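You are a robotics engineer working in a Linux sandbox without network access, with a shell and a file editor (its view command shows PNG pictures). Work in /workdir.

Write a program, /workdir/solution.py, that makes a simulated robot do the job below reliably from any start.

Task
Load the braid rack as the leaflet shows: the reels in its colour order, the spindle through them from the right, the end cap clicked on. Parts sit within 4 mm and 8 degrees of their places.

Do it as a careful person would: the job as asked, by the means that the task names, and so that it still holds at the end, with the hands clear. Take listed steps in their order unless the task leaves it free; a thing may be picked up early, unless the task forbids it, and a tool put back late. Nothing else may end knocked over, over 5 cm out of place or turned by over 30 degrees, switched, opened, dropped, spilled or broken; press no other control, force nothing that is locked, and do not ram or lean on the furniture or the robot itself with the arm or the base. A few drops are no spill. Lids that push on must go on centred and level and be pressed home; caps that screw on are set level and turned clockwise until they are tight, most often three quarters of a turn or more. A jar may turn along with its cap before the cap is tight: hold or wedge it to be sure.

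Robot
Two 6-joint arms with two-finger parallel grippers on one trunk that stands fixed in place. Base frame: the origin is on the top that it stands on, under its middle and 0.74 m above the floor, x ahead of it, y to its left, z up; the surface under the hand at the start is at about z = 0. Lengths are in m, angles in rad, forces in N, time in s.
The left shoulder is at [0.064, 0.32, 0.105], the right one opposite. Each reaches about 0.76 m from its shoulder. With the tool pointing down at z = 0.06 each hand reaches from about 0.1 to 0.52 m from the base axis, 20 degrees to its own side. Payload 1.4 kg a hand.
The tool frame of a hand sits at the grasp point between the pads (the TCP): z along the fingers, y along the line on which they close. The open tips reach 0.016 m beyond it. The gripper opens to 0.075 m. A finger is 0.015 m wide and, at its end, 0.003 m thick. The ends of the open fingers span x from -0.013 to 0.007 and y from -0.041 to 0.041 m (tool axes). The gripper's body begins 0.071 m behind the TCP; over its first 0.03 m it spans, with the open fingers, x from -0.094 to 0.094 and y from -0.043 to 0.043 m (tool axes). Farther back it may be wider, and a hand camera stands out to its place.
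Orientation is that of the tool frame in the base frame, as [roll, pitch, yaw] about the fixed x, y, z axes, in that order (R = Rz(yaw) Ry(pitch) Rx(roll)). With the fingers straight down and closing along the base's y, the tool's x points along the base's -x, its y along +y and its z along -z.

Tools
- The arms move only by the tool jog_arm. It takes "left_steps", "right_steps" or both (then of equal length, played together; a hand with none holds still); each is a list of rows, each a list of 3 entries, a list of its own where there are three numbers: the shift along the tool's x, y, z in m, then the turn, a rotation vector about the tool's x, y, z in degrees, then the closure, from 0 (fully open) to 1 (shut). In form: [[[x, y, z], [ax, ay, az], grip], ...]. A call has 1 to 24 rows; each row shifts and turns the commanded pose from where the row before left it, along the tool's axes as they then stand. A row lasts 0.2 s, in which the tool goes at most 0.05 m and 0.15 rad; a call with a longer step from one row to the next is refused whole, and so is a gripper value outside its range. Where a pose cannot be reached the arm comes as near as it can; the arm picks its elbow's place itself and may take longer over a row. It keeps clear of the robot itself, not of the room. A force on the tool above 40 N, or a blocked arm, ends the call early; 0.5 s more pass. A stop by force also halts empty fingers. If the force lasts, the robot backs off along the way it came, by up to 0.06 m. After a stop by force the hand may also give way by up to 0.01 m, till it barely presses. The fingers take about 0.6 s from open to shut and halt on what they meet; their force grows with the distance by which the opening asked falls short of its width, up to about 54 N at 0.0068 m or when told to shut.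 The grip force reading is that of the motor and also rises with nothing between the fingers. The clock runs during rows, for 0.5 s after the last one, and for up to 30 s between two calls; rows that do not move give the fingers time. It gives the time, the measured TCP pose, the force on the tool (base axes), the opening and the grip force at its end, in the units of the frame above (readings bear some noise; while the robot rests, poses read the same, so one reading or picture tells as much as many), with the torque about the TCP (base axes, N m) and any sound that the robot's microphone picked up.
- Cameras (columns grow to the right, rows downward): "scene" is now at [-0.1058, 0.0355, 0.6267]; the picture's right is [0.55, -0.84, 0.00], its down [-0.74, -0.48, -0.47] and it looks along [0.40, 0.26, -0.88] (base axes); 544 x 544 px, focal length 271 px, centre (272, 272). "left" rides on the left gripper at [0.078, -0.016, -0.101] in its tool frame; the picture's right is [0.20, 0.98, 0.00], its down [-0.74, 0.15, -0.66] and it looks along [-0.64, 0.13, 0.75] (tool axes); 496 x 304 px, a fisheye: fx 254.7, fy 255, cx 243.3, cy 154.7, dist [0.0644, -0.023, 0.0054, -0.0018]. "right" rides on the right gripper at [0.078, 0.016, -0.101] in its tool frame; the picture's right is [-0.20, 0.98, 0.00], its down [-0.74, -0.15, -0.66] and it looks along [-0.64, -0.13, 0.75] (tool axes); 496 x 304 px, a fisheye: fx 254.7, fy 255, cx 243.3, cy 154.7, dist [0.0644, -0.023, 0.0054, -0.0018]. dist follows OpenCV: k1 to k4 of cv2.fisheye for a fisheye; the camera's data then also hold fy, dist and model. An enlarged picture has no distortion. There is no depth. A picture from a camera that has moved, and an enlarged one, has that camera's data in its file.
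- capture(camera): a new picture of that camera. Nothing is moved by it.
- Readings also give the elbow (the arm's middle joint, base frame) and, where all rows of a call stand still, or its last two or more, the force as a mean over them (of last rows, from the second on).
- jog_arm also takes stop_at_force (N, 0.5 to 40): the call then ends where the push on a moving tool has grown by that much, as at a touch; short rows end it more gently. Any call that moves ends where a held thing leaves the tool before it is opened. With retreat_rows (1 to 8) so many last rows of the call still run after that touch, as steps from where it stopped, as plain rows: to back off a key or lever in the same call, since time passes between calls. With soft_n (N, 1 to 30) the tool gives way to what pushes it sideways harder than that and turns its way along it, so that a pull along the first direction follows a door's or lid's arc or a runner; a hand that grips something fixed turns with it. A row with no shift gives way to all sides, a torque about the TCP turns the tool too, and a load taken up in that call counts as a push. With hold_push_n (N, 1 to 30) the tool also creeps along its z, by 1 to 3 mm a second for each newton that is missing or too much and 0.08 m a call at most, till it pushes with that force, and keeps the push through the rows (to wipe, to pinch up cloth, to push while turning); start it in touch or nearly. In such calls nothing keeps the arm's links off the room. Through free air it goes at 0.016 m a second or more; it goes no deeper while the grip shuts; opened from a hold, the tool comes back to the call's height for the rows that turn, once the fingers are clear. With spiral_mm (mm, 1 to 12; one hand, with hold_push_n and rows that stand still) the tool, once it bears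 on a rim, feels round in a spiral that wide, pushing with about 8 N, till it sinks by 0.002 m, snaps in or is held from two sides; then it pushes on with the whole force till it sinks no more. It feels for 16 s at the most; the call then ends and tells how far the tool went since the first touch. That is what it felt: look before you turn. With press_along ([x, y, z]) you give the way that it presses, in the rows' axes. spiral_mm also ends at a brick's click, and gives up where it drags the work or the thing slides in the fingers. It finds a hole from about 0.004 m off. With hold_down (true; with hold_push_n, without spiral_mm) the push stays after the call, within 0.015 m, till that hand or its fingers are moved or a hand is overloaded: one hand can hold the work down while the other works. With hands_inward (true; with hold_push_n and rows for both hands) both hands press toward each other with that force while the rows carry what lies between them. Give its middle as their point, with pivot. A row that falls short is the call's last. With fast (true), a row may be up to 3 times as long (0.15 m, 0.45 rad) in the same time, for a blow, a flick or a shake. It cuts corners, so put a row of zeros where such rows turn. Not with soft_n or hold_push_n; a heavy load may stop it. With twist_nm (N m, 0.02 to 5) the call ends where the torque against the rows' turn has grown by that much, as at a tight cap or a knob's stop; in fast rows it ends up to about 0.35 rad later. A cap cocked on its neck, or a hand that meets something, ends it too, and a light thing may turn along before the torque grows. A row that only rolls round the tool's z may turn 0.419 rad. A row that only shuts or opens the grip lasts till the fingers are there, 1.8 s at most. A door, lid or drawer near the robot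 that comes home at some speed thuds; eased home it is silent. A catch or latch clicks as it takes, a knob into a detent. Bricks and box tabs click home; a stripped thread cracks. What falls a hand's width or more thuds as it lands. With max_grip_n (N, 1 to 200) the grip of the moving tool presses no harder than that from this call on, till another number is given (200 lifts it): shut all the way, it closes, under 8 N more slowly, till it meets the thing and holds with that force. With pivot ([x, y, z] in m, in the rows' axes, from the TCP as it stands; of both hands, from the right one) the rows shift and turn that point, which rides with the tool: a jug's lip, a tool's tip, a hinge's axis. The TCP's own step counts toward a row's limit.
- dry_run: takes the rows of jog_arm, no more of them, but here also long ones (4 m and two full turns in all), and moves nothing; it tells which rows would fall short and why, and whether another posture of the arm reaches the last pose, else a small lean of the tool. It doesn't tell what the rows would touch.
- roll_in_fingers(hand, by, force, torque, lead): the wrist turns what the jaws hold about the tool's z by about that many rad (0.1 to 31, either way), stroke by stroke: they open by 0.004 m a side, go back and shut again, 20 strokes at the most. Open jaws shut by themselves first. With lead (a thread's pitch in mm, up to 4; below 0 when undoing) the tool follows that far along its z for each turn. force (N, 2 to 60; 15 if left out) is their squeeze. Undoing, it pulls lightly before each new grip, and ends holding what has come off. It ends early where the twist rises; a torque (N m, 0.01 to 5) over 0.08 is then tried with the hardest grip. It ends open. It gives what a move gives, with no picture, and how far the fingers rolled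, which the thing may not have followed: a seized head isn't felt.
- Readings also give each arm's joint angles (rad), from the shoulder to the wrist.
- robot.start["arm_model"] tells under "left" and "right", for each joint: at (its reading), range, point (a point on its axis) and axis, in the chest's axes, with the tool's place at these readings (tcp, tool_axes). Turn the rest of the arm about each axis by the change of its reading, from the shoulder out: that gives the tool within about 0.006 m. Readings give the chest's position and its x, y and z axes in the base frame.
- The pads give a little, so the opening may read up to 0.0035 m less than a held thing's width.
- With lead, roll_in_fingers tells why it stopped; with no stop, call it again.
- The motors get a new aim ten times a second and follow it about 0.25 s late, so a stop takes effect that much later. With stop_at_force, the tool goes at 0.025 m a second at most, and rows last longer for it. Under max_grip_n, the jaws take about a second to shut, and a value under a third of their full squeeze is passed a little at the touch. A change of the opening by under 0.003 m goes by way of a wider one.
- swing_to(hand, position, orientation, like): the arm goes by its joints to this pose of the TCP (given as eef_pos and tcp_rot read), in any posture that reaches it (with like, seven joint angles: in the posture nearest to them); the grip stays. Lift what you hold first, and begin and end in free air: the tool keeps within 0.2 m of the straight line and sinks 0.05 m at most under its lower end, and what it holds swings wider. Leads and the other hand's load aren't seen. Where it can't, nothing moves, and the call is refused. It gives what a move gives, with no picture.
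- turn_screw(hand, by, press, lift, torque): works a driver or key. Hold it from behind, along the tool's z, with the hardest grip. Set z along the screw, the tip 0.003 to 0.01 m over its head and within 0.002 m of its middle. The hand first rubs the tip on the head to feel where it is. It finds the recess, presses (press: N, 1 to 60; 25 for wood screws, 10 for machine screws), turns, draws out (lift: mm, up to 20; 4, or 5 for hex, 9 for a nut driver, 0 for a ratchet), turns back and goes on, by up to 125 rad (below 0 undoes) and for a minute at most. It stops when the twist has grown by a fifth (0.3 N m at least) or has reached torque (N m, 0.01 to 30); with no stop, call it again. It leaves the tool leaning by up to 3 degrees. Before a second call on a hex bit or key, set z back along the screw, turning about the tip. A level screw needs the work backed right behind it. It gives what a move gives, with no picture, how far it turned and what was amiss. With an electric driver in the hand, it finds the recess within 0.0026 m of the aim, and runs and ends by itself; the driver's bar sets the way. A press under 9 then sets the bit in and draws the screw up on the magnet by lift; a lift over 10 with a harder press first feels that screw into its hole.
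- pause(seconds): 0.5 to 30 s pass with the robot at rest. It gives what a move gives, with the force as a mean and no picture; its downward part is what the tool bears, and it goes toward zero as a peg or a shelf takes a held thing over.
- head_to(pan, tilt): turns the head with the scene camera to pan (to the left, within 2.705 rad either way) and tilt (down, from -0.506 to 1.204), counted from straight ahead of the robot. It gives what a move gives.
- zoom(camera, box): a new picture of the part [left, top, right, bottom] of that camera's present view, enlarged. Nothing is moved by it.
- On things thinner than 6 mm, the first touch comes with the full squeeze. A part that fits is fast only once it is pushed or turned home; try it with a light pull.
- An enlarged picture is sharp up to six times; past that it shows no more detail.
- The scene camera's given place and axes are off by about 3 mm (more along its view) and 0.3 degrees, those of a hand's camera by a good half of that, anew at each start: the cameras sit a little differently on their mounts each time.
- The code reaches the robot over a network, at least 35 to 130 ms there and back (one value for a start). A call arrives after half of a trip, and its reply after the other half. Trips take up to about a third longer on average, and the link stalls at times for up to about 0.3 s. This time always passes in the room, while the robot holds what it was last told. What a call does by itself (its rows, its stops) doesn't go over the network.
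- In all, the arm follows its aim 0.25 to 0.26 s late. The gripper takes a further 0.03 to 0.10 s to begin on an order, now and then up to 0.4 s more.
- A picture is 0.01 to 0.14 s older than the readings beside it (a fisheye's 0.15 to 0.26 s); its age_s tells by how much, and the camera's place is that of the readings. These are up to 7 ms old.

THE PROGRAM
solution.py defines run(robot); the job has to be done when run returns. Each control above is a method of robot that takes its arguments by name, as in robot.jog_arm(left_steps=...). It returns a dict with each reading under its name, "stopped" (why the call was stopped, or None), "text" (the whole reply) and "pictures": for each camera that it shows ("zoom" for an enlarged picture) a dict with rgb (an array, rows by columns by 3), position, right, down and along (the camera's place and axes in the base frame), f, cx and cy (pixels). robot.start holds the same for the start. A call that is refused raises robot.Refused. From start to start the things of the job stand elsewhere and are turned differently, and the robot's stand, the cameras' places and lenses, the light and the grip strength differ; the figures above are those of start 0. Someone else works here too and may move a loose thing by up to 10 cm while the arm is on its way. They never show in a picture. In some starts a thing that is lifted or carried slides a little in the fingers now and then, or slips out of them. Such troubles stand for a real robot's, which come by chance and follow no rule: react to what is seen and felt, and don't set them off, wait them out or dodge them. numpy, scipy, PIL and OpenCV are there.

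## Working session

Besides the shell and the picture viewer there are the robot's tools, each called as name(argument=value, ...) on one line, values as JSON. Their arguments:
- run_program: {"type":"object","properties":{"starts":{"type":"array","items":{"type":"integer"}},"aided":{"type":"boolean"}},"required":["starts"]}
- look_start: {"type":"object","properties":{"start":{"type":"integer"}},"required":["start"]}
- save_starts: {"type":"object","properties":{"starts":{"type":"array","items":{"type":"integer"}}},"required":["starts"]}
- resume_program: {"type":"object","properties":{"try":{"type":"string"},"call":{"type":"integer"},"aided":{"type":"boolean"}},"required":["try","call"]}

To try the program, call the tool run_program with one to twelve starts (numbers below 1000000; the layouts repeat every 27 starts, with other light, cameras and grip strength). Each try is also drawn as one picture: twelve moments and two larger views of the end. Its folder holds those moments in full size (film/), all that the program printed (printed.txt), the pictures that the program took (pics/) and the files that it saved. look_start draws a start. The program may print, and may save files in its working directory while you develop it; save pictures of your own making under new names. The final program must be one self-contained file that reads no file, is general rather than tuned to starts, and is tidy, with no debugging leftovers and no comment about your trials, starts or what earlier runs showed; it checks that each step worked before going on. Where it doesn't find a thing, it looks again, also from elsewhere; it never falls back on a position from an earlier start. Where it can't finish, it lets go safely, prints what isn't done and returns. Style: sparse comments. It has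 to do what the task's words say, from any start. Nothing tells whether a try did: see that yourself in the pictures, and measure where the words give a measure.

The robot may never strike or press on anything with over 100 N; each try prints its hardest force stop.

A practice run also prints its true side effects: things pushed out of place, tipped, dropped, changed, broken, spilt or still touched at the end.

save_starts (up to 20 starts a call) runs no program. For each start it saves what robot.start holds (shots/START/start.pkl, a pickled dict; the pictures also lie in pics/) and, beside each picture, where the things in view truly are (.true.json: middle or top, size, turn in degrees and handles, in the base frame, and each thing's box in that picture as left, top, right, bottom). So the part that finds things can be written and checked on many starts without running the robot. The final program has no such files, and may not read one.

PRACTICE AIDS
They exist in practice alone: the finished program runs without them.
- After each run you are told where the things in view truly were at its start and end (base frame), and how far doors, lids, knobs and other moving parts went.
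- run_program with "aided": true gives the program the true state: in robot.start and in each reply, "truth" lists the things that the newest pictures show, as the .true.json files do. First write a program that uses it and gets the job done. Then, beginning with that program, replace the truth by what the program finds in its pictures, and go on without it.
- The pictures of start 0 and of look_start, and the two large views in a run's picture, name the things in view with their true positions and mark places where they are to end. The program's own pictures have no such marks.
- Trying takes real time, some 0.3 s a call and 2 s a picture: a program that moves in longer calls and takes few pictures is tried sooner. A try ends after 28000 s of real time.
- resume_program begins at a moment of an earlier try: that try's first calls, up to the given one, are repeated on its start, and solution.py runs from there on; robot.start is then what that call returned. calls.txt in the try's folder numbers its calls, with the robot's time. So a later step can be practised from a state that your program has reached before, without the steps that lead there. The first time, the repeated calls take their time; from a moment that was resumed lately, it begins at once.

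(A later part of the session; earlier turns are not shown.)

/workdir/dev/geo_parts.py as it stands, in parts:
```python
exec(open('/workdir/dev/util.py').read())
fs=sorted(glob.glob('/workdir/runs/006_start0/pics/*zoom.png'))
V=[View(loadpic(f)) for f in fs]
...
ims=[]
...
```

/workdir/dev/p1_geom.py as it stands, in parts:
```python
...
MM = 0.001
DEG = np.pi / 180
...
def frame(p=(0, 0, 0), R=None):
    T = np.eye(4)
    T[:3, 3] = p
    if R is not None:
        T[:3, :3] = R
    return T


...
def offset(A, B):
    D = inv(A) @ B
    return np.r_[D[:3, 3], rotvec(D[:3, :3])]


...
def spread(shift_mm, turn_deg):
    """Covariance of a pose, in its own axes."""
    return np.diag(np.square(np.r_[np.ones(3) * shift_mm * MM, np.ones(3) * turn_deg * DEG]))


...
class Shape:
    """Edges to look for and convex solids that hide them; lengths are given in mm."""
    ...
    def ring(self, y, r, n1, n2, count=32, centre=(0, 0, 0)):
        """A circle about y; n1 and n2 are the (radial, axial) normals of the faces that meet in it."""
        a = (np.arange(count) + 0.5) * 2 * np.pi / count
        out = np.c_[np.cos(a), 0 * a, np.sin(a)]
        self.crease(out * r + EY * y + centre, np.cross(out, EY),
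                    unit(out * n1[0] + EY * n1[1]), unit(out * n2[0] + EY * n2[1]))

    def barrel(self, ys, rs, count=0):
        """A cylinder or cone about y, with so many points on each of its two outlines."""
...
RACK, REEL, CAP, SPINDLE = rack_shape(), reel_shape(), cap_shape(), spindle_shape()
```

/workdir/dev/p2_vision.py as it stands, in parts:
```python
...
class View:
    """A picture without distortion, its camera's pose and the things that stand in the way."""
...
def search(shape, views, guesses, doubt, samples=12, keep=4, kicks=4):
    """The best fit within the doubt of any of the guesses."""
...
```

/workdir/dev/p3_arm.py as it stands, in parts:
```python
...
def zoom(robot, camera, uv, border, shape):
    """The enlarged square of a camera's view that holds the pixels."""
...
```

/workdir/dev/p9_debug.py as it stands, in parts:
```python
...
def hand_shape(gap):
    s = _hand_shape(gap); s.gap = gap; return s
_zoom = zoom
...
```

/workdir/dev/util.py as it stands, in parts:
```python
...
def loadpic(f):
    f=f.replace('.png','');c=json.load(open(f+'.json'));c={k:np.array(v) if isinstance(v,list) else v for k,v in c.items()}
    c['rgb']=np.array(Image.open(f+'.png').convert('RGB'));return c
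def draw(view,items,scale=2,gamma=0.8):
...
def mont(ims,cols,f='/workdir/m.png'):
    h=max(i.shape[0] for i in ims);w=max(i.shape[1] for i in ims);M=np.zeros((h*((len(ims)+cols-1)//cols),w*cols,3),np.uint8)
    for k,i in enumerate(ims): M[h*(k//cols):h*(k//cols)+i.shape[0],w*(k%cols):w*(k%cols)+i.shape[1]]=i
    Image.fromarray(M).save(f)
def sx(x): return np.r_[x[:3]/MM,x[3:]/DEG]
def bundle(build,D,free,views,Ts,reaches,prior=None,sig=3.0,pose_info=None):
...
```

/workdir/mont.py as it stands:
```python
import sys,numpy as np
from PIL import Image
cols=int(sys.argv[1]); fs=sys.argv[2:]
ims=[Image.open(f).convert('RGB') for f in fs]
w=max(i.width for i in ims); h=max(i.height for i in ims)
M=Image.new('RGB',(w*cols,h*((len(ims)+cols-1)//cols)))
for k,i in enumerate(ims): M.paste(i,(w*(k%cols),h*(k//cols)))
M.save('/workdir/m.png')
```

```bash
cd /workdir && grep -v 'settle\|truth' runs/010_start2/log.txt | cut -c1-190 | tail -n +2; grep truth runs/010_start2/log.txt | grep -o "truth [0-9]*\|('steel[^)]*)[^)]*)" | tr '\n' ' '; ls runs/010_start2/*.jpg | wc -l
```

```text
  fit002 other call160 share 0.87 sup 72 chi 4 d[-0.   0.2 -3.5 -0.1 -0.1 -0. ] sd[0.2 0.1 0.5 0.2 0.2 0.2] at [259.9 182.5 132.9] ax[89.3 -1.1] 0.3s observe<see_mount
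161 t242.9 l travel<_run_code tcp[259.8 296.7 137.6] lag[ 0.7 -0.5 -1.3][-0.   0.2 -0.7] F[0.7 0.6 0.2] gap 74.8 gf 0.0  
  fit003 rack call162 share 0.82 sup 159 chi 3 d[ 0.6  5.7 -1.2  0.4  0.1  0.1] sd[0.1 0.3 0.4 0.4 0.2 0.1] at [259.6 255.7  10.8] ax[0.1 0.4] 0.9s observe<see_rack
163 t246.0 l travel<_run_code tcp[256.6 497.5 140.4] lag[ 1.7 -0.5 -4.5][-0.6  0.3 -0.8] F[-0.7 -0.8 -1.5] gap 74.8 gf 0.1  
  fit004 rack call164 share 0.85 sup 333 chi 1 d[-1.1 -2.5  1.8  0.  -0.   0.1] sd[0.4 0.3 0.6 0.2 0.3 0.1] at [257.9 247.5  13.8] ax[0.1 0. ] 1.5s _run_code<_run_module_as_main
165 t252.6 r travel<_run_code tcp[259.1 140.6 120.8] lag[ 0.4  2.9 -1.7][ 0.4 -0.1  0.8] F[ 0.2 -0.5  0.7] gap 75.1 gf 0.0  
  fit005 rack call166 share 0.79 sup 280 chi 1 d[ 5.5 -6.3  1.4 -0.2  1.7 -1.8] sd[0.1 0.2 0.2 0.1 0.1 0.1] at [264.5 243.7  13.4] ax[-1.8 -0.3] 4.9s observe<see_rack
167 t259.5 r travel<_run_code tcp[257.3  43.3 107.8] lag[1.1 0.9 1.3][ 1.  -0.2  0.4] F[ 1.2  2.1 -0.2] gap 75.1 gf 0.0  
  fit006 rack call168 share 0.83 sup 277 chi 1 d[-0.   0.6 -2.   0.   0.1  0.2] sd[0.1 0.3 0.2 0.1 0.1 0. ] at [259.  250.6  10. ] ax[0.2 0. ] 1.1s observe<see_rack
  fit007 other call169 share 0.92 sup 76 chi 0 d[ 0.2  1.   0.6 -0.   0.  -0. ] sd[0.2 0.1 0.4 0.2 0.2 0.2] at [255.8  42.8 109.1] ax[89.6  0.2] 0.3s observe<see_mount
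170 t263.3 r travel<pick tcp[156.5 -79.2 115.2] lag[-1.6 -1.3 -1.6][-0.5  0.4 -0.3] F[0.3 0.1 0.8] gap 75.1 gf 0.0  
  fit008 spindle call171 share 0.75 sup 118 chi 1 d[ 1.  -2.1 -0.8  0.9  0.   0.6] sd[0.2 0.7 1.4 0.6 0.1 0.1] at [155.   22.9  36.2] ax[0.6 0.9] 0.9s measure<pick
172 t265.7 r move<pick tcp[155.3 -86.3  68.5] lag[ 0.5  3.9 -0.5][ 0.6 -0.1  0.5] F[ 0.4 -0.3  1.4] gap 75.1 gf 0.0  
  fit009 spindle call174 share 0.73 sup 115 chi 1 d[ 0.6  1.1  1.  -0.4 -0.  -0.4] sd[0.2 0.6 0.9 0.5 0.1 0.1] at [155.6  24.   37.2] ax[0.2 0.6] 0.9s measure<pick
175 t268.9 r move<pick tcp[154.9 -83.5  44.8] lag[ 1.3  2.  -0.8][ 0.2 -0.1 -0.1] F[-0.8  0.3  1.2] gap 75.1 gf 0.1  
177 t271.3 r set_grip<pick tcp[155.3 -81.6  42.6] lag[1.4 1.8 0.8][ 0.4 -0.3  0. ] F[-1.3 -2.   0.7] gap 23.0 gf 53.7 {'max_grip_n': 200} 
178 t272.9 r move<pick tcp[155.9 -80.1 117.9] lag[ 0.5 -0.6  1.3][-0.1  0.2 -0.3] F[ 0.3  0.2 -2.3] gap 23.0 gf 54.0  
##### checkpoint lifted call 178
179 t274.4 r travel<_run_code tcp[257.8 -79.1 103.3] lag[0.4 3.5 1.7][0.8 0.  0.8] F[-1.1 -0.3 -1.5] gap 23.0 gf 54.4  
  fit010 spindle call180 share 0.74 sup 81 chi 1 d[-1.6 -0.   0.1  0.1  0.   0.6] sd[0.2 0.5 0.7 0.4 0.2 0.1] at [259.   26.2  95.3] ax[-0.6 -0.9] 0.7s observe<see_held
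  fit011 rack call180 share 0.87 sup 69 chi 1 d[-1.8 -0.7 -4.6 -0.4  0.1  0.4] sd[0.3 2.  0.5 0.2 0.2 0.1] at [257.2 249.3   7.4] ax[ 0.4 -0.4] 0.7s observe<see_rack<see_held
181 t277.4 r move<bring tcp[257.4 -78.7  64. ] lag[1.1 2.4 0.7][ 1.  -0.4  0.8] F[-0.1  0.7  0.1] gap 23.0 gf 53.8  
  fit012 spindle call185 share 0.69 sup 76 chi 0 d[ 0.1  0.2 -0.1 -0.  -0.  -0. ] sd[0.2 0.5 0.7 0.3 0.2 0.1] at [259.2  29.9  58.1] ax[ 0.2 -0.1] 0.7s observe<see_held
  fit013 rack call185 share 0.81 sup 93 chi 1 d[ 1.9 -0.2 -1.2 -0.1  0.1 -0.3] sd[0.2 1.6 0.3 0.2 0.2 0.1] at [260.9 249.8  10.8] ax[-0.3 -0.1] 0.7s observe<see_rack<see_held
TIP [ -1.6 -21.    0.4] [258.3  30.   59. ] ax[ 0.5 -0. ]
  fit014 spindle call186 share 0.74 sup 56 chi 0 d[-0.  -0.1  0.1 -0.   0.   0. ] sd[0.1 0.6 0.4 0.3 0.2 0.1] at [258.3  29.9  59.1] ax[ 0.5 -0. ] 0.6s observe<_run_code
  fit015 rack call186 share 0.80 sup 93 chi 0 d[ 0.   0.3 -0.2 -0.1  0.  -0.1] sd[0.1 0.9 0.2 0.1 0.1 0.1] at [259.  250.3  11.8] ax[-0.1 -0.1] 0.7s observe<see_rack
TIP [ -1.6 -21.4   0.6] [258.3  29.6  59.1] ax[0.5 0. ]
  fit016 spindle call187 share 0.81 sup 107 chi 1 d[-0.3 -0.2 -0.3 -0.2 -0.   0.1] sd[0.4 0.3 0.6 0.3 0.3 0.2] at [258.1  29.4  58.8] ax[ 0.6 -0.1] 0.7s observe<_run_code
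TIP [ -1.8 -21.6   0.1] [258.2  29.4  58.9] ax[ 0.5 -0.1]
188 t285.5 r move<bring tcp[255.6 -68.   63.1] lag[3.1 3.1 1.9][ 0.5 -0.5 -0.6] F[-1.1 -1.1 -1.6] gap 23.0 gf 54.2  
  fit017 spindle call194 share 0.69 sup 76 chi 0 d[ 0.1  0.1 -0.1  0.  -0.  -0.1] sd[0.2 0.5 0.7 0.3 0.2 0.1] at [260.3  39.8  57.8] ax[-0.4 -0. ] 0.5s observe<see_held
  fit018 rack call194 share 0.83 sup 79 chi 1 d[-2.5  1.3  1.3  0.1 -0.   0.3] sd[0.2 1.  0.3 0.1 0.2 0.1] at [256.5 251.3  13.3] ax[0.3 0.1] 0.4s observe<see_rack<see_held
TIP [  4.1 -12.4  -1.9] [261.7  38.6  57. ] ax[-0.8 -0.2]
  fit019 spindle call195 share 0.75 sup 56 chi 0 d[ 0.  -0.  -0.  -0.1 -0.   0. ] sd[0.1 0.6 0.4 0.3 0.2 0.1] at [261.7  38.6  57. ] ax[-0.8 -0.2] 0.6s observe<_run_code
  fit020 rack call195 share 0.84 sup 83 chi 0 d[ 0.   0.2 -0.   0.   0.   0. ] sd[0.1 0.8 0.2 0.1 0.1 0.1] at [259.  250.2  12. ] ax[0. 0.] 0.7s observe<see_rack
TIP [  4.1 -12.7  -2. ] [261.6  38.3  57. ] ax[-0.8 -0.2]
  fit021 spindle call196 share 0.80 sup 107 chi 2 d[-0.3  0.2 -0.4 -0.2  0.   0.1] sd[0.3 0.4 0.5 0.3 0.3 0.2] at [261.3  38.5  56.6] ax[-0.7 -0.4] 0.8s observe<_run_code
TIP [  4.  -12.5  -2.6] [261.5  38.5  56.7] ax[-0.8 -0.3]
197 t295.1 r move<bring tcp[257.4 -63.5  63.1] lag[1.8 2.8 1.8][ 0.5 -0.2 -0.1] F[-0.2 -0.7 -1.4] gap 23.0 gf 54.1  
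  fit022 spindle call199 share 0.69 sup 76 chi 0 d[ 0.  -0.   0.1  0.1 -0.  -0. ] sd[0.2 0.5 0.6 0.3 0.2 0.1] at [259.3  45.3  58.9] ax[ 0.1 -0.1] 0.6s observe<see_held
  fit023 rack call199 share 0.83 sup 81 chi 2 d[-2.6  0.6 -0.5 -0.   0.   0.3] sd[0.2 0.7 0.2 0.1 0.2 0.1] at [256.4 250.6  11.5] ax[ 0.3 -0. ] 0.6s observe<see_rack<see_held
TIP [ 2.3 -6.3  0.5] [260.9  44.7  59.2] ax[-0.2 -0. ]
  fit024 spindle call200 share 0.75 sup 58 chi 0 d[ 0.  -0.1  0.1 -0.  -0.   0. ] sd[0.1 0.6 0.4 0.3 0.2 0.1] at [261.   44.6  59.3] ax[-0.2 -0.1] 0.7s observe<_run_code
  fit025 rack call200 share 0.85 sup 87 chi 1 d[-0.1 -0.  -0.2 -0.   0.   0.1] sd[0.1 0.6 0.2 0.1 0.1 0.1] at [258.9 250.   11.8] ax[ 0.1 -0. ] 0.7s observe<see_rack
TIP [ 2.4 -6.4  0.7] [260.9  44.6  59.4] ax[-0.2 -0. ]
  fit026 spindle call201 share 0.79 sup 102 chi 1 d[-0.2 -0.2 -0.3 -0.2 -0.   0. ] sd[0.3 0.4 0.5 0.3 0.3 0.2] at [260.7  44.4  59.1] ax[-0.2 -0.2] 0.7s observe<_run_code
TIP [ 2.3 -6.6  0.3] [260.8  44.5  59.2] ax[-0.2 -0.2]
202 t301.0 r move<bring tcp[258.8 -61.2  64.8] lag[0.1 0.7 0.1][ 0.3 -0.   0.1] F[1.4 0.  0. ] gap 23.0 gf 54.3  
  fit027 spindle call208 share 0.69 sup 76 chi 0 d[ 0.   0.1 -0.   0.1 -0.  -0. ] sd[0.2 0.5 0.6 0.3 0.2 0.1] at [259.   45.1  58. ] ax[-0.  -0.2] 0.6s observe<see_held
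  fit028 rack call208 share 0.83 sup 90 chi 0 d[-0.2  0.4  0.6  0.1 -0.   0. ] sd[0.2 0.7 0.2 0.1 0.2 0.1] at [258.8 250.4  12.6] ax[0.  0.1] 0.6s observe<see_rack<see_held
TIP [ 0.3 -6.2 -1.4] [259.1  44.8  57.6] ax[-0.1 -0.2]
  fit029 spindle call209 share 0.76 sup 58 chi 0 d[ 0.  -0.1  0.  -0.  -0.   0. ] sd[0.1 0.6 0.4 0.3 0.2 0.1] at [259.1  44.8  57.6] ax[-0.1 -0.2] 0.6s observe<_run_code
  fit030 rack call209 share 0.85 sup 91 chi 1 d[-0.1 -0.1 -0.3  0.   0.  -0. ] sd[0.1 0.6 0.1 0.1 0.1 0.1] at [258.9 249.9  11.7] ax[-0.  0.] 0.6s observe<see_rack
TIP [ 0.3 -6.2 -1.3] [259.2  44.8  57.7] ax[-0.1 -0.2]
  fit031 spindle call210 share 0.80 sup 103 chi 1 d[-0.  -0.4 -0.1 -0.2 -0.   0.1] sd[0.3 0.4 0.5 0.3 0.3 0.2] at [259.1  44.4  57.7] ax[ 0.  -0.4] 0.8s observe<_run_code
TIP [ 0.2 -6.6 -1.6] [259.2  44.4  57.7] ax[-0.  -0.3]
##### checkpoint before call 210
truth 159 ('steel spindle', (0.154, 0.025, 0.037), -90.0, 90) truth 180 ('steel spindle', (0.259, 0.026, 0.097), 118.0, 91) truth 185 ('steel spindle', (0.259, 0.03, 0.056), 139.0, 91) truth 186 ('steel spindle', (0.259, 0.03, 0.057), 139.0, 91) truth 194 ('steel spindle', (0.262, 0.039, 0.055), 124.0, 91) truth 196 ('steel spindle', (0.262, 0.039, 0.055), 123.0, 91) truth 199 ('steel spindle', (0.261, 0.045, 0.057), 134.0, 91) truth 200 ('steel spindle', (0.261, 0.046, 0.057), 135.0, 91) truth 201 ('steel spindle', (0.262, 0.046, 0.057), 135.0, 91) truth 208 ('steel spindle', (0.26, 0.046, 0.056), 118.0, 91) 31
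```

```bash
cd /workdir && python3 mont.py 3 runs/010_start2/fit0{09,27,28,29,30,31}_*.jpg; grep -A1 -B1 'settle' runs/010_start2/log.txt | tail -32 | cut -c1-150
```

```text
   before settle [-1.6  3.4  5.2]
182 t278.4 r settle<settle<bring tcp[259.1 -76.8  64.3] lag[0.4 3.1 1.2][ 1.1 -0.4  0.4] F[-0.4  0.5 -0.1] gap 23.0 gf 54.1  
183 t279.4 r settle<settle<bring tcp[259.3 -75.8  63.9] lag[0.1 3.1 2.2][ 1.2 -0.2  0.2] F[ 1.8  1.  -0.3] gap 23.0 gf 53.7  
184 t280.4 r settle<settle<bring tcp[259.4 -75.7  64.7] lag[-0.1  3.1  2.2][ 1.2 -0.  -0. ] F[ 0.4  0.2 -1. ] gap 23.0 gf 53.9  
   settled True [0.2 0.3 0.6] [-0.1 -0.1  0.3]
  truth 185 ('steel spindle', (0.259, 0.03, 0.056), 139.0, 91)
--
188 t285.5 r move<bring tcp[255.6 -68.   63.1] lag[3.1 3.1 1.9][ 0.5 -0.5 -0.6] F[-1.1 -1.1 -1.6] gap 23.0 gf 54.2  
   before settle [7.6 2.5 2.7]
189 t286.5 r settle<settle<bring tcp[258.4 -65.4  64.4] lag[2.8 2.2 1.9][ 0.7 -0.7 -0.4] F[-1.3 -0.3 -1.2] gap 23.0 gf 54.2  
190 t287.5 r settle<settle<bring tcp[259.8 -65.1  66. ] lag[1.7 1.8 0.7][ 0.6 -0.4 -0.3] F[ 1.3  1.4 -0.4] gap 23.0 gf 54.0  
191 t288.5 r settle<settle<bring tcp[257.8 -66.1  64.8] lag[3.  2.5 1.1][ 0.7 -0.4 -0.3] F[ 2.5  1.1 -0.9] gap 23.0 gf 54.1  
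192 t289.5 r settle<settle<bring tcp[259.8 -65.8  64.2] lag[1.5 3.  1.8][ 0.7 -0.4  0. ] F[-2.6 -1.  -1.8] gap 23.0 gf 53.8  
193 t290.5 r settle<settle<bring tcp[259.4 -65.8  64.3] lag[1.3 3.  2.3][ 0.8 -0.3  0.2] F[ 1.3  1.2 -0.6] gap 23.0 gf 54.0  
   settled False [-1.9  0.3  0.9] [-0.2 -0.1 -0.3]
  truth 194 ('steel spindle', (0.262, 0.039, 0.055), 124.0, 91)
--
197 t295.1 r move<bring tcp[257.4 -63.5  63.1] lag[1.8 2.8 1.8][ 0.5 -0.2 -0.1] F[-0.2 -0.7 -1.4] gap 23.0 gf 54.1  
   before settle [2.1 2.9 3.7]
198 t296.1 r settle<settle<bring tcp[259.4 -60.3  65.4] lag[1.  1.8 1. ][ 0.5 -0.1 -0.1] F[-1.9 -2.2 -2.3] gap 23.0 gf 54.0  
   settled True [-0.2 -0.3  0.2] [-0.  -0.2  0.1]
  truth 199 ('steel spindle', (0.261, 0.045, 0.057), 134.0, 91)
--
202 t301.0 r move<bring tcp[258.8 -61.2  64.8] lag[0.1 0.7 0.1][ 0.3 -0.   0.1] F[1.4 0.  0. ] gap 23.0 gf 54.3  
   before settle [-0.1  0.7  1. ]
203 t302.0 r settle<settle<bring tcp[258.9 -62.3  64.3] lag[-0.4  2.8  0.6][ 0.5 -0.1  0.3] F[ 1.1  0.3 -0.1] gap 23.0 gf 54.3  
204 t303.0 r settle<settle<bring tcp[258.4 -61.9  64.3] lag[0.5 3.4 1. ][ 0.7 -0.3  0.4] F[-0.5 -1.2 -1.3] gap 23.0 gf 54.0  
205 t304.0 r settle<settle<bring tcp[257.7 -61.4  64.4] lag[1.6 4.  1.3][ 0.9 -0.4  0.3] F[ 1.1  1.  -0.6] gap 23.0 gf 53.7  
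206 t305.0 r settle<settle<bring tcp[258.5 -60.5  65. ] lag[1.5 4.  1.1][ 1.  -0.4  0.3] F[-1.4 -1.2 -1.9] gap 23.0 gf 54.1  
207 t306.0 r settle<settle<bring tcp[258.9 -60.4  64.6] lag[1.4 3.9 1.3][ 1.1 -0.5  0.3] F[-1.6 -1.  -1.1] gap 23.0 gf 53.7  
   settled False [-0.  -0.1  1. ] [ 0.  -0.2 -0. ]
  truth 208 ('steel spindle', (0.26, 0.046, 0.056), 118.0, 91)
```

View /workdir/m.png

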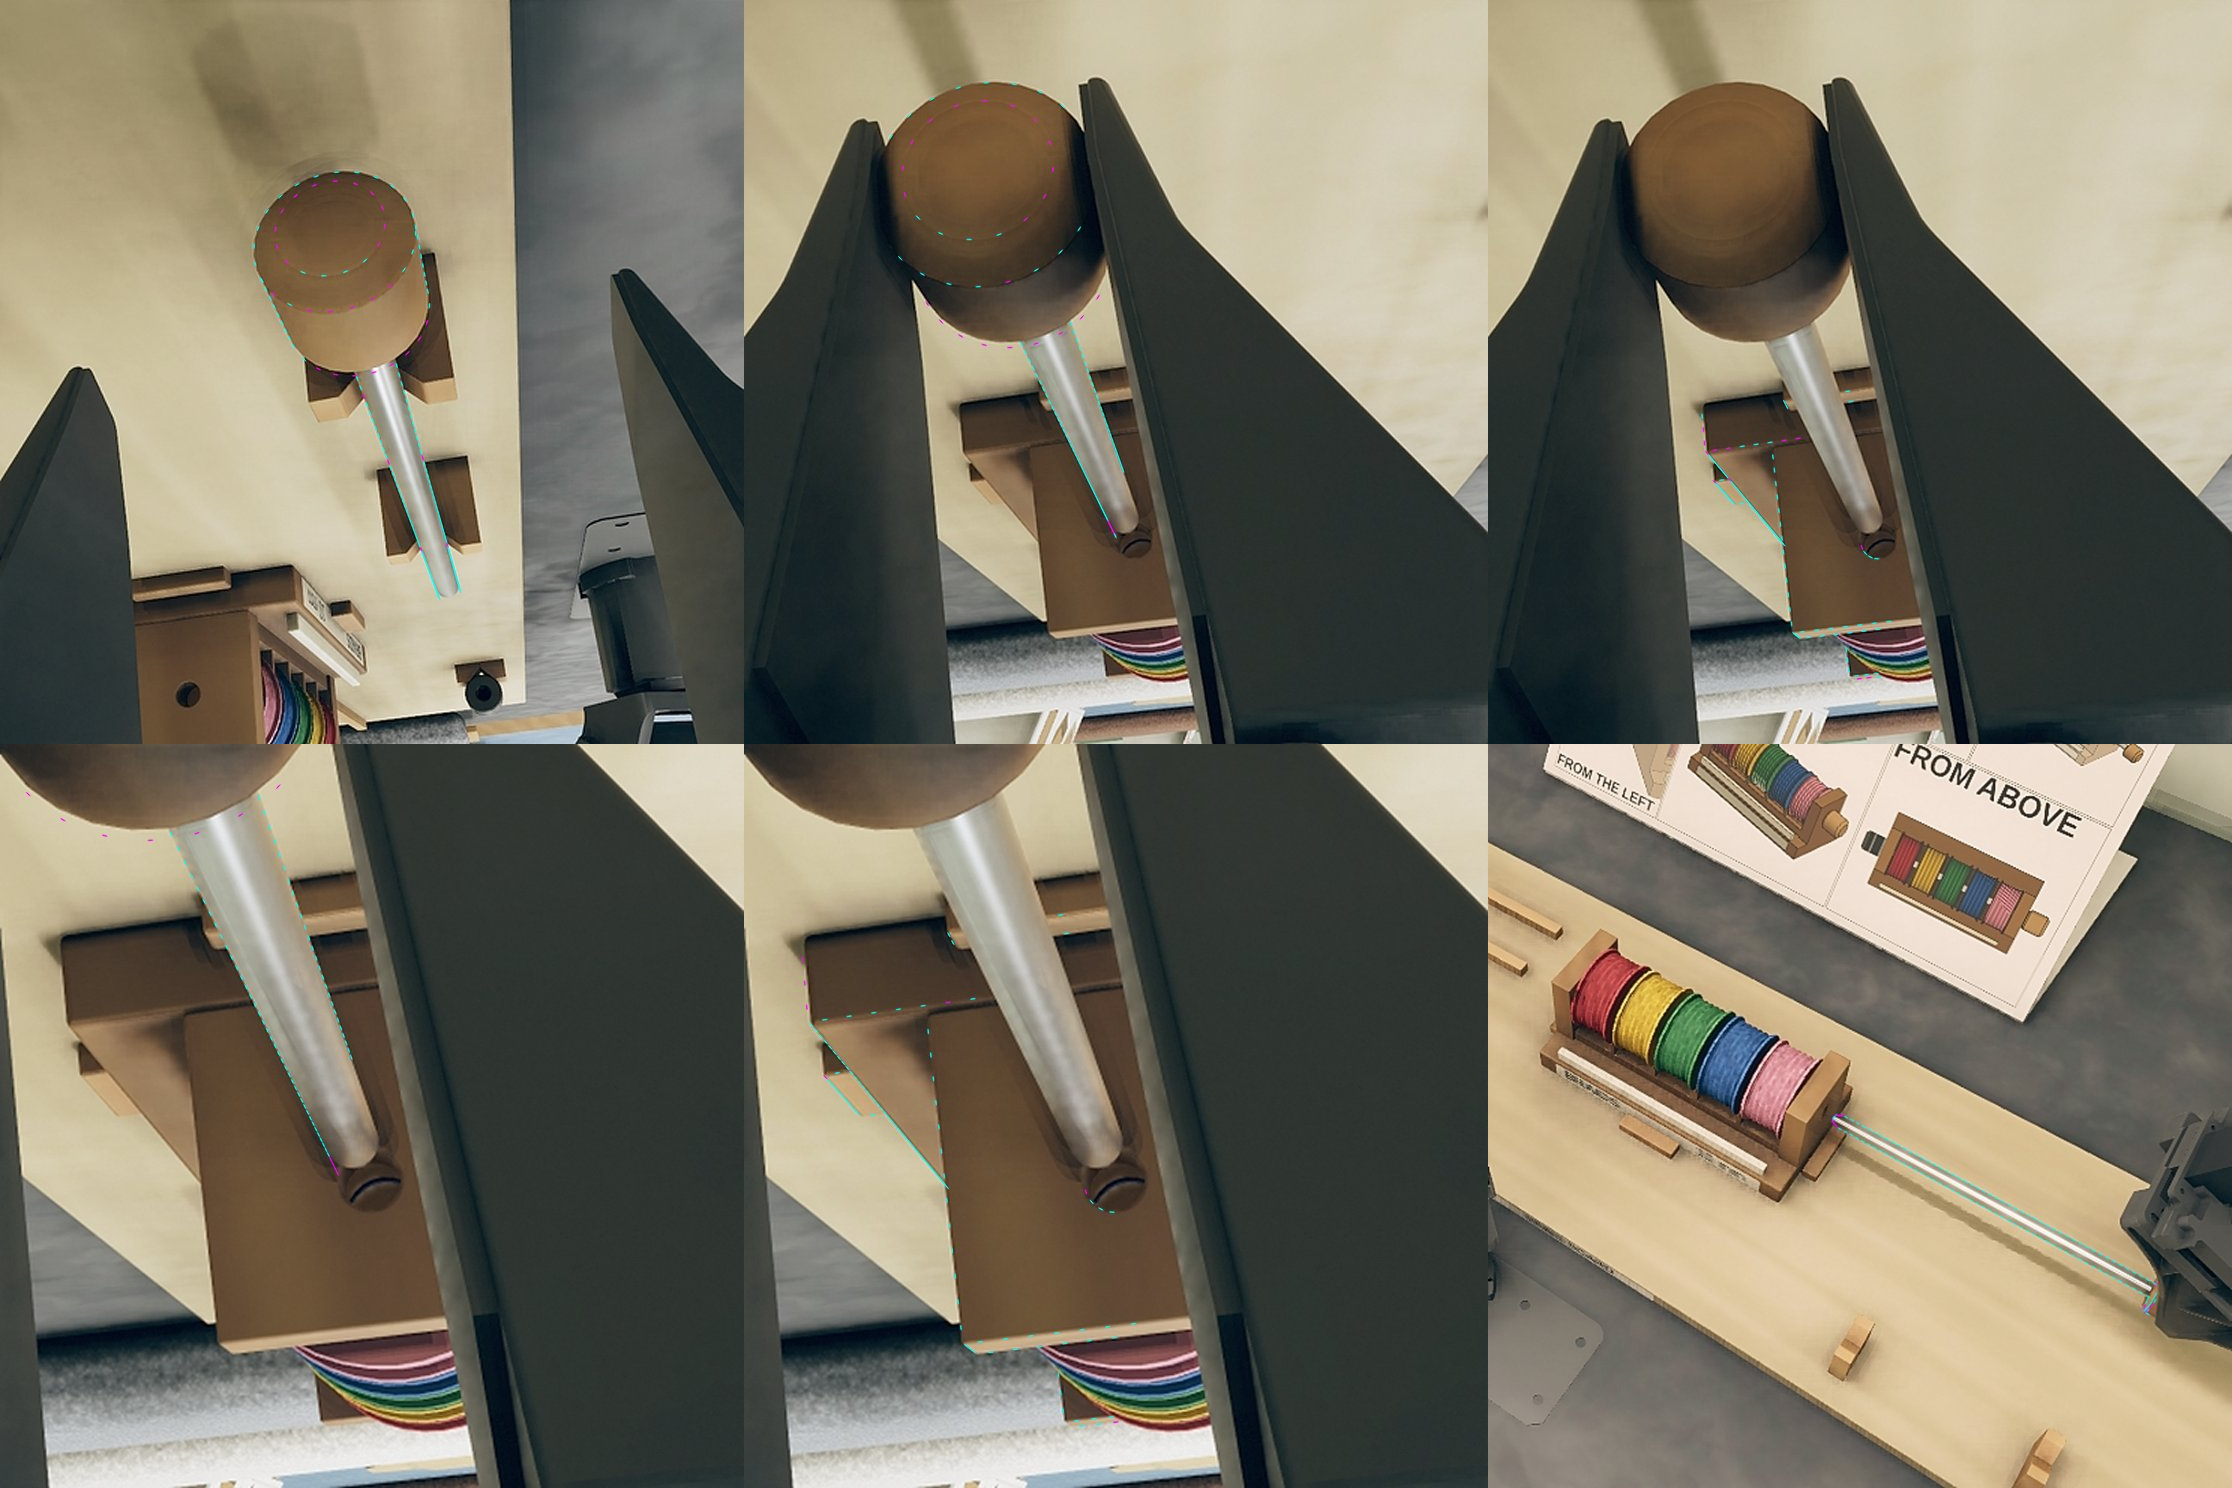

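```bash
cd /workdir && cat dev/geo_parts.py | tail -22; python3 - <<'E'
exec(open('/workdir/dev/util.py').read())
fs=sorted(glob.glob('runs/006_start0/pics/*zoom.png'));ims=[]
for f in fs:
    v=View(loadpic(f));im=cv2.resize(v.rgb,(300,300));cv2.putText(im,f[-12:-9],(5,20),0,.7,(255,0,0),2);ims.append(im)
mont(ims,6)
E
```

```text
    s=Shape();R=d['R'];k0=d['k0'];k1=d['k1'];e=d['e'];r=d['r']
    s.barrel((k0+e,k1-d['c']),(R,R),8);s.barrel((k0,k0+e),(R-d['f'],R),2);s.barrel((k1-d['c'],k1),(R,R-d['c']))
    s.ring(k0+e,R,(1,0),(1,-1),32);s.ring(k0,R-d['f'],(0,-1),(1,-1),24);s.ring(k1-d['c'],R,(1,0),(1,1),32);s.ring(k1,R-d['c'],(0,1),(1,1),32)
    s.barrel((k1,109-d['t']),(r,r),50);s.barrel((109-d['t'],109),(r,d['tr']),3);s.ring(109,d['tr'],(0,1),(1,.4),10)
    return s
ims=[]
for name,build,D,free,idx,T0 in [
 ('reel',reel,dict(R=26.5,h=13,t=1.5,b=7,r=24),['h','t','b','r'],[1,2,15],frame((.289,.42,.041))),
 ('cap',cap,dict(R=12,c=1.5,e=3,f=3,b=5,g=3,L=12),['c','e','f','b','g','L'],[3,4,5],frame((.154,.45,.033))),
 ('spindle',spindle,dict(R=12,k0=-109,k1=-84,e=3,f=4,c=1,r=4,t=4,tr=2.5),['k1','e','f','c','r','t','tr'],[16,17,18,19,20],frame((.154,.025,.037)))][2:]:
    vs=[V[i] for i in idx];S=build(D);Tl=[]
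    W=weights([.01]*3,[2*DEG]*3)
    for v in vs:
        far=T0[:3,3]-v.pose[:3,3]
        gs=[shifted(frame(T0[:3,3],rot(v.pose[:3,2]*a*DEG)@T0[:3,:3]),far*b) for a in(-3,0,3) for b in(-.04,0,.04)]
        Tl.append(search(S,v,gs,W,(0.1 if name!='spindle' else .06)*v.f).pose)
    for rep in range(2):
        D,Tl=bundle(build,D,free,vs,Tl,(12,10,8,8,6,6,4,4,3,3,2.5),pose_info=[1e4]*3+[3000]*3)
    S=build(D)
    for v,T in zip(vs,Tl):
        f=refine(S,[v],T,T,W);print(name,sx(offset(T0,f.pose)),round(f.share,2),f.points);ims.append(draw(v,[(S,T)],1.3))
mont(ims,3)
```

View /workdir/m.png

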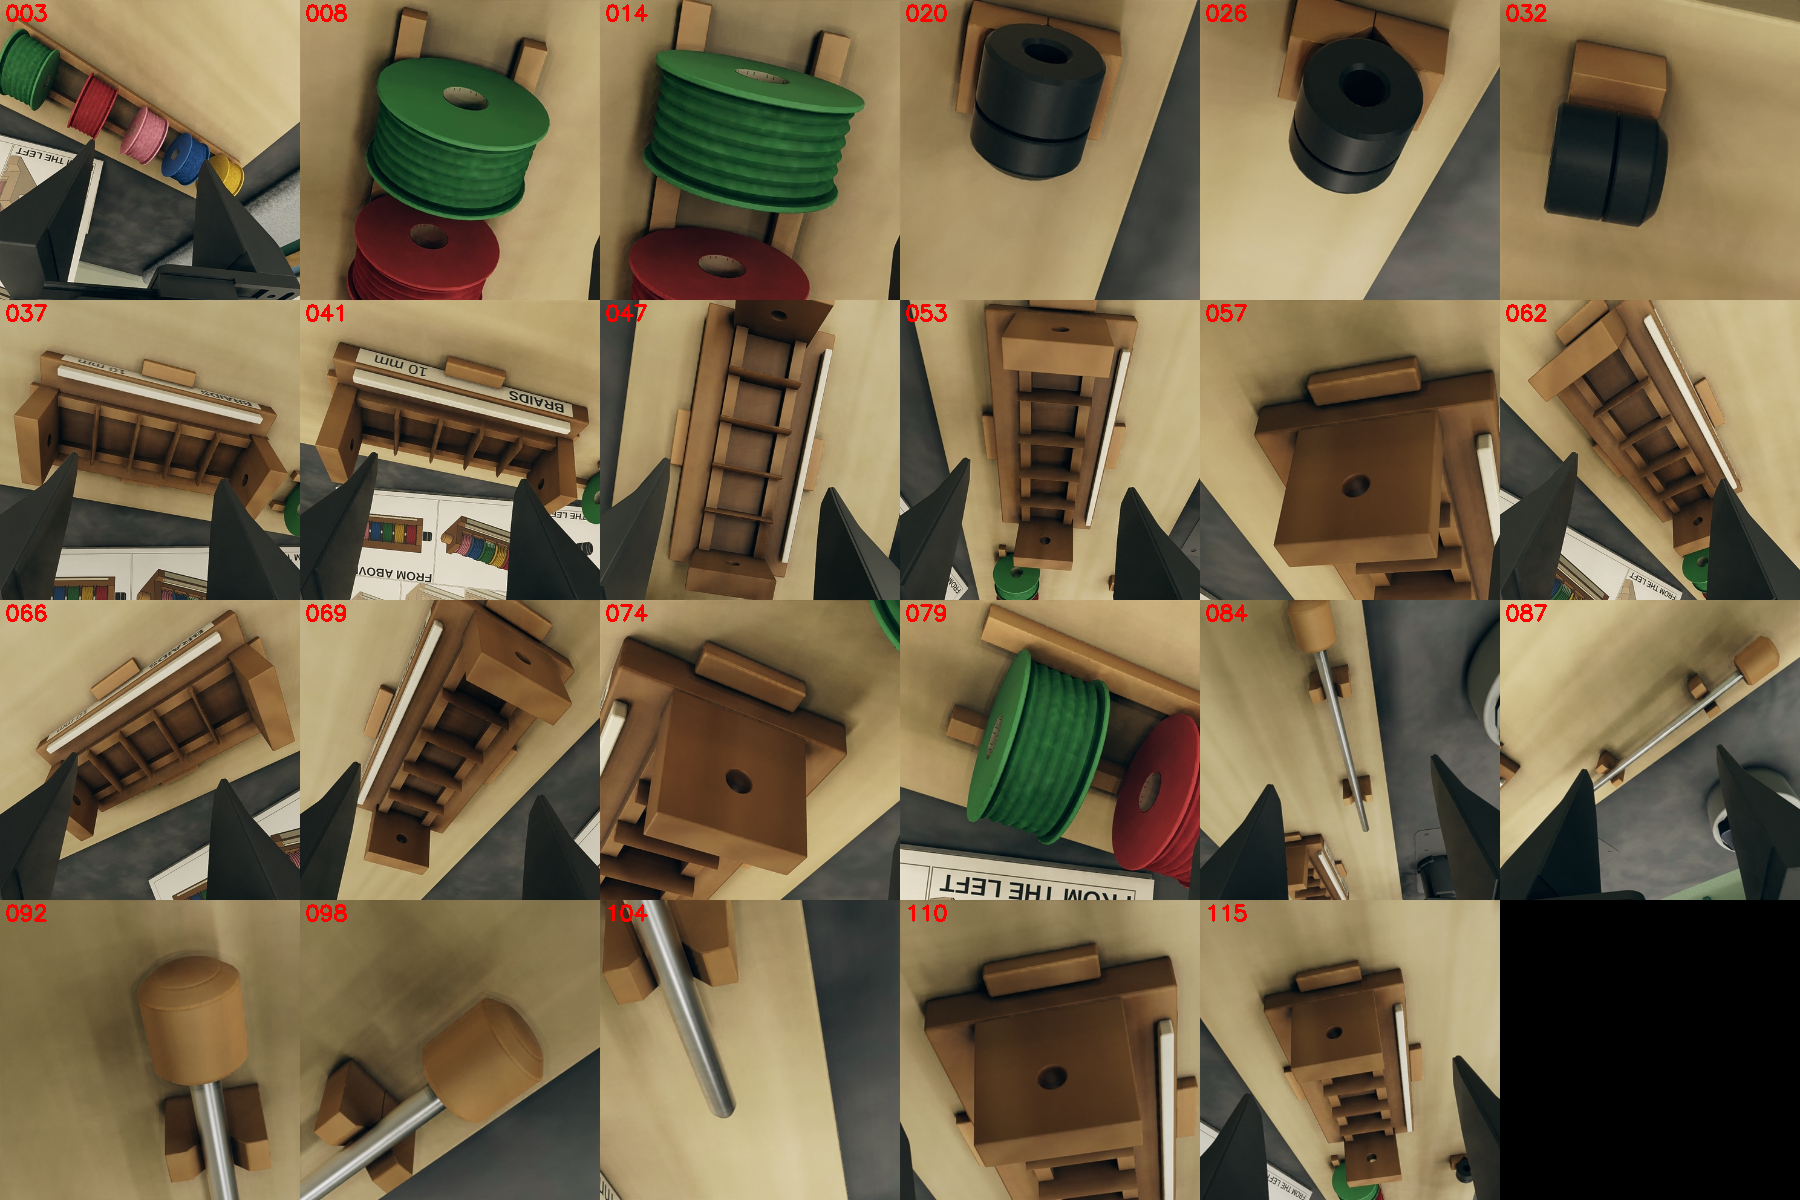

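```bash
cd /workdir && cat >> dev/util.py <<'E'
SH=dict(rack=RACK,reel=REEL,cap=CAP,spindle=SPINDLE)
def loadfit(d,n):
    p=pickle.load(open(f'/workdir/runs/{d}/fit{n:03d}.pkl','rb'));vs=[]
    for w in p['views']:
        fs=glob.glob(f'/workdir/runs/{d}/pics/{w["call"]:03d}_zoom.png')
        v=View(loadpic(fs[0]));v.pose=w['pose'];v.screens=[(SH[s] if s in SH else Shape() if s is None else hand_shape(s),T,m) for s,T,m in w['screens']];vs.append(v)
    return p,vs
E
ls runs/010_start2/pics | head -8; cat > dev/geo_s.py <<'E'
exec(open('/workdir/dev/util.py').read())
def spindle(d):
    s=Shape();R=12;k0=-109;k1=d['k1'];e=d['e'];r=d['r'];c=d['c'];c2=d['c2']
    s.barrel((k0+e,k1-c),(R,R),8);s.barrel((k0,k0+e),(R-d['f'],R),2);s.barrel((k1-c,k1),(R,R-c2))
    s.ring(k0+e,R,(1,0),(3,-4),40);s.ring(k0,R-d['f'],(0,-1),(3,-4),16);s.ring(k1-c,R,(1,0),(1,1),40);s.ring(k1,R-c2,(0,1),(1,1),32)
    s.barrel((k1,109-d['t']),(r,r),40);s.barrel((109-d['t'],109),(r,d['tr']),3);s.ring(109,d['tr'],(0,1),(1,.5),10);s.ring(109-d['t'],r,(1,0),(1,.5),24)
    return s
D=dict(k1=-85,e=3,f=4,c=1,c2=1,r=3.9,t=4,tr=1.8);vs=[];Ts=[]
for n in(8,9,10,27,29,14,31,16):
    p,v=loadfit('010_start2',n);v[0].screens=[(s,T,m*0) for s,T,m in v[0].screens if s is not SPINDLE];vs+=v;Ts.append(p['pose'])
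T0=frame((.154,.025,.037))
for f in('084','087','092','098','104'):
    v=View(loadpic(f'runs/006_start0/pics/{f}_zoom'));vs.append(v);Ts.append(search(spindle(D),[v],[T0],spread(8,(2,.1,2)),30,6,6).pose)
T1=list(Ts)
for rep in range(3): D,Ts=bundle(spindle,D,list(D),vs,Ts,(14,12,10,8,8,6,6,4,4,3,3,2.5),pose_info=[1e5]*3+[3000]*3)
for a,b in zip(T1,Ts):print(b[:3,3]/MM,b[2,1]/DEG,sx(offset(a,b)))
mont([draw(vs[i],[(spindle(D),Ts[i])],1.3) for i in(1,3,4,10,11,12)],3)
E
python3 dev/geo_s.py
```

```text
189_zoom.json
189_zoom.png
190_zoom.json
190_zoom.png
192_zoom.json
192_zoom.png
195_zoom.json
195_zoom.pngTraceback (most recent call last):
  File "/workdir/dev/geo_s.py", line 10, in <module>
    p,v=loadfit('010_start2',n);v[0].screens=[(s,T,m*0) for s,T,m in v[0].screens if s is not SPINDLE];vs+=v;Ts.append(p['pose'])
        ~~~~~~~^^^^^^^^^^^^^^^^
  File "<string>", line 49, in loadfit
IndexError: list index out of range
```

```bash
cd /workdir && python3 - <<'E'
s=open('dev/util.py').read()
s=s.replace("""        fs=glob.glob(f'/workdir/runs/{d}/pics/{w["call"]:03d}_zoom.png')
        v=View(loadpic(fs[0]));""","""        zs=[int(l.split()[0]) for l in open(f'/workdir/runs/{d}/calls.txt') if l.strip().endswith('zoom')];fs=sorted(glob.glob(f'/workdir/runs/{d}/pics/*_zoom.png'),key=lambda f:int(f.split('/')[-1].split('_')[0]))
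        v=View(loadpic(fs[zs.index(w['call'])-len(zs)]));""")
open('dev/util.py','w').write(s)
E
python3 dev/geo_s.py
```

```text
k1=-84.79(0.09) e=3.04(0.04) f=3.99(0.04) c=2.13(0.08) c2=2.22(0.14) r=3.95(0.01) t=0.23(0.22) tr=3.88(0.09)
k1=-85.29(0.11) e=3.03(0.04) f=4.01(0.04) c=1.52(0.10) c2=1.38(0.18) r=3.98(0.01) t=-0.22(0.43) tr=4.16(0.33)
k1=-85.34(0.11) e=3.03(0.04) f=4.01(0.04) c=1.47(0.10) c2=1.29(0.18) r=3.98(0.01) t=-0.23(0.42) tr=4.17(0.31)
[155.26  22.48  33.88] -0.8805498752312672 [ 0.26 -0.44 -2.33 -1.83  0.   -0.21]
[155.95  24.22  35.05] -0.5536000877292914 [ 0.38  0.2  -2.17 -1.13 -0.   -0.2 ]
[259.61  27.03  92.82] -1.9340944282316588 [ 0.65  0.84 -2.43 -1.07  0.   -0.31]
[259.65  45.97  55.55] -1.217265267926852 [ 0.63  0.82 -2.4  -1.07 -0.   -0.3 ]
[259.64  47.5   55.76] -0.4842625855030353 [ 0.5   2.74 -1.86 -0.25  0.   -0.09]
[258.78  33.36  57.24] -0.1307159772369863 [ 0.52  3.41 -1.89 -0.11  0.   -0.07]
[263.38  46.59  46.27] -4.669292267328568 [  4.25   2.25 -11.4   -4.29  -0.01  -2.59]
[260.47  29.53  50.36] -2.037568881839718 [ 2.35  0.14 -8.47 -1.92 -0.02 -1.06]
[154.85  21.76  32.15] -0.5311382498496057 [ 0.31  0.9  -2.41 -0.73  0.   -0.09]
[158.66  20.44  36.64] -6.076294010950885 [ 1.72  1.26  0.29 -5.88  0.02  2.05]
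[154.4   20.77  33.44] -0.4540424078592653 [ 0.06 -0.25  0.86  0.16 -0.   -0.06]
[158.08  20.46  34.44] -0.30416657659654806 [ 0.14 -0.   -0.03  0.    0.   -0.09]
[153.8   29.78  33.58] -2.8948357710761474 [-0.42  2.14  0.93 -2.79  0.   -0.84]
```

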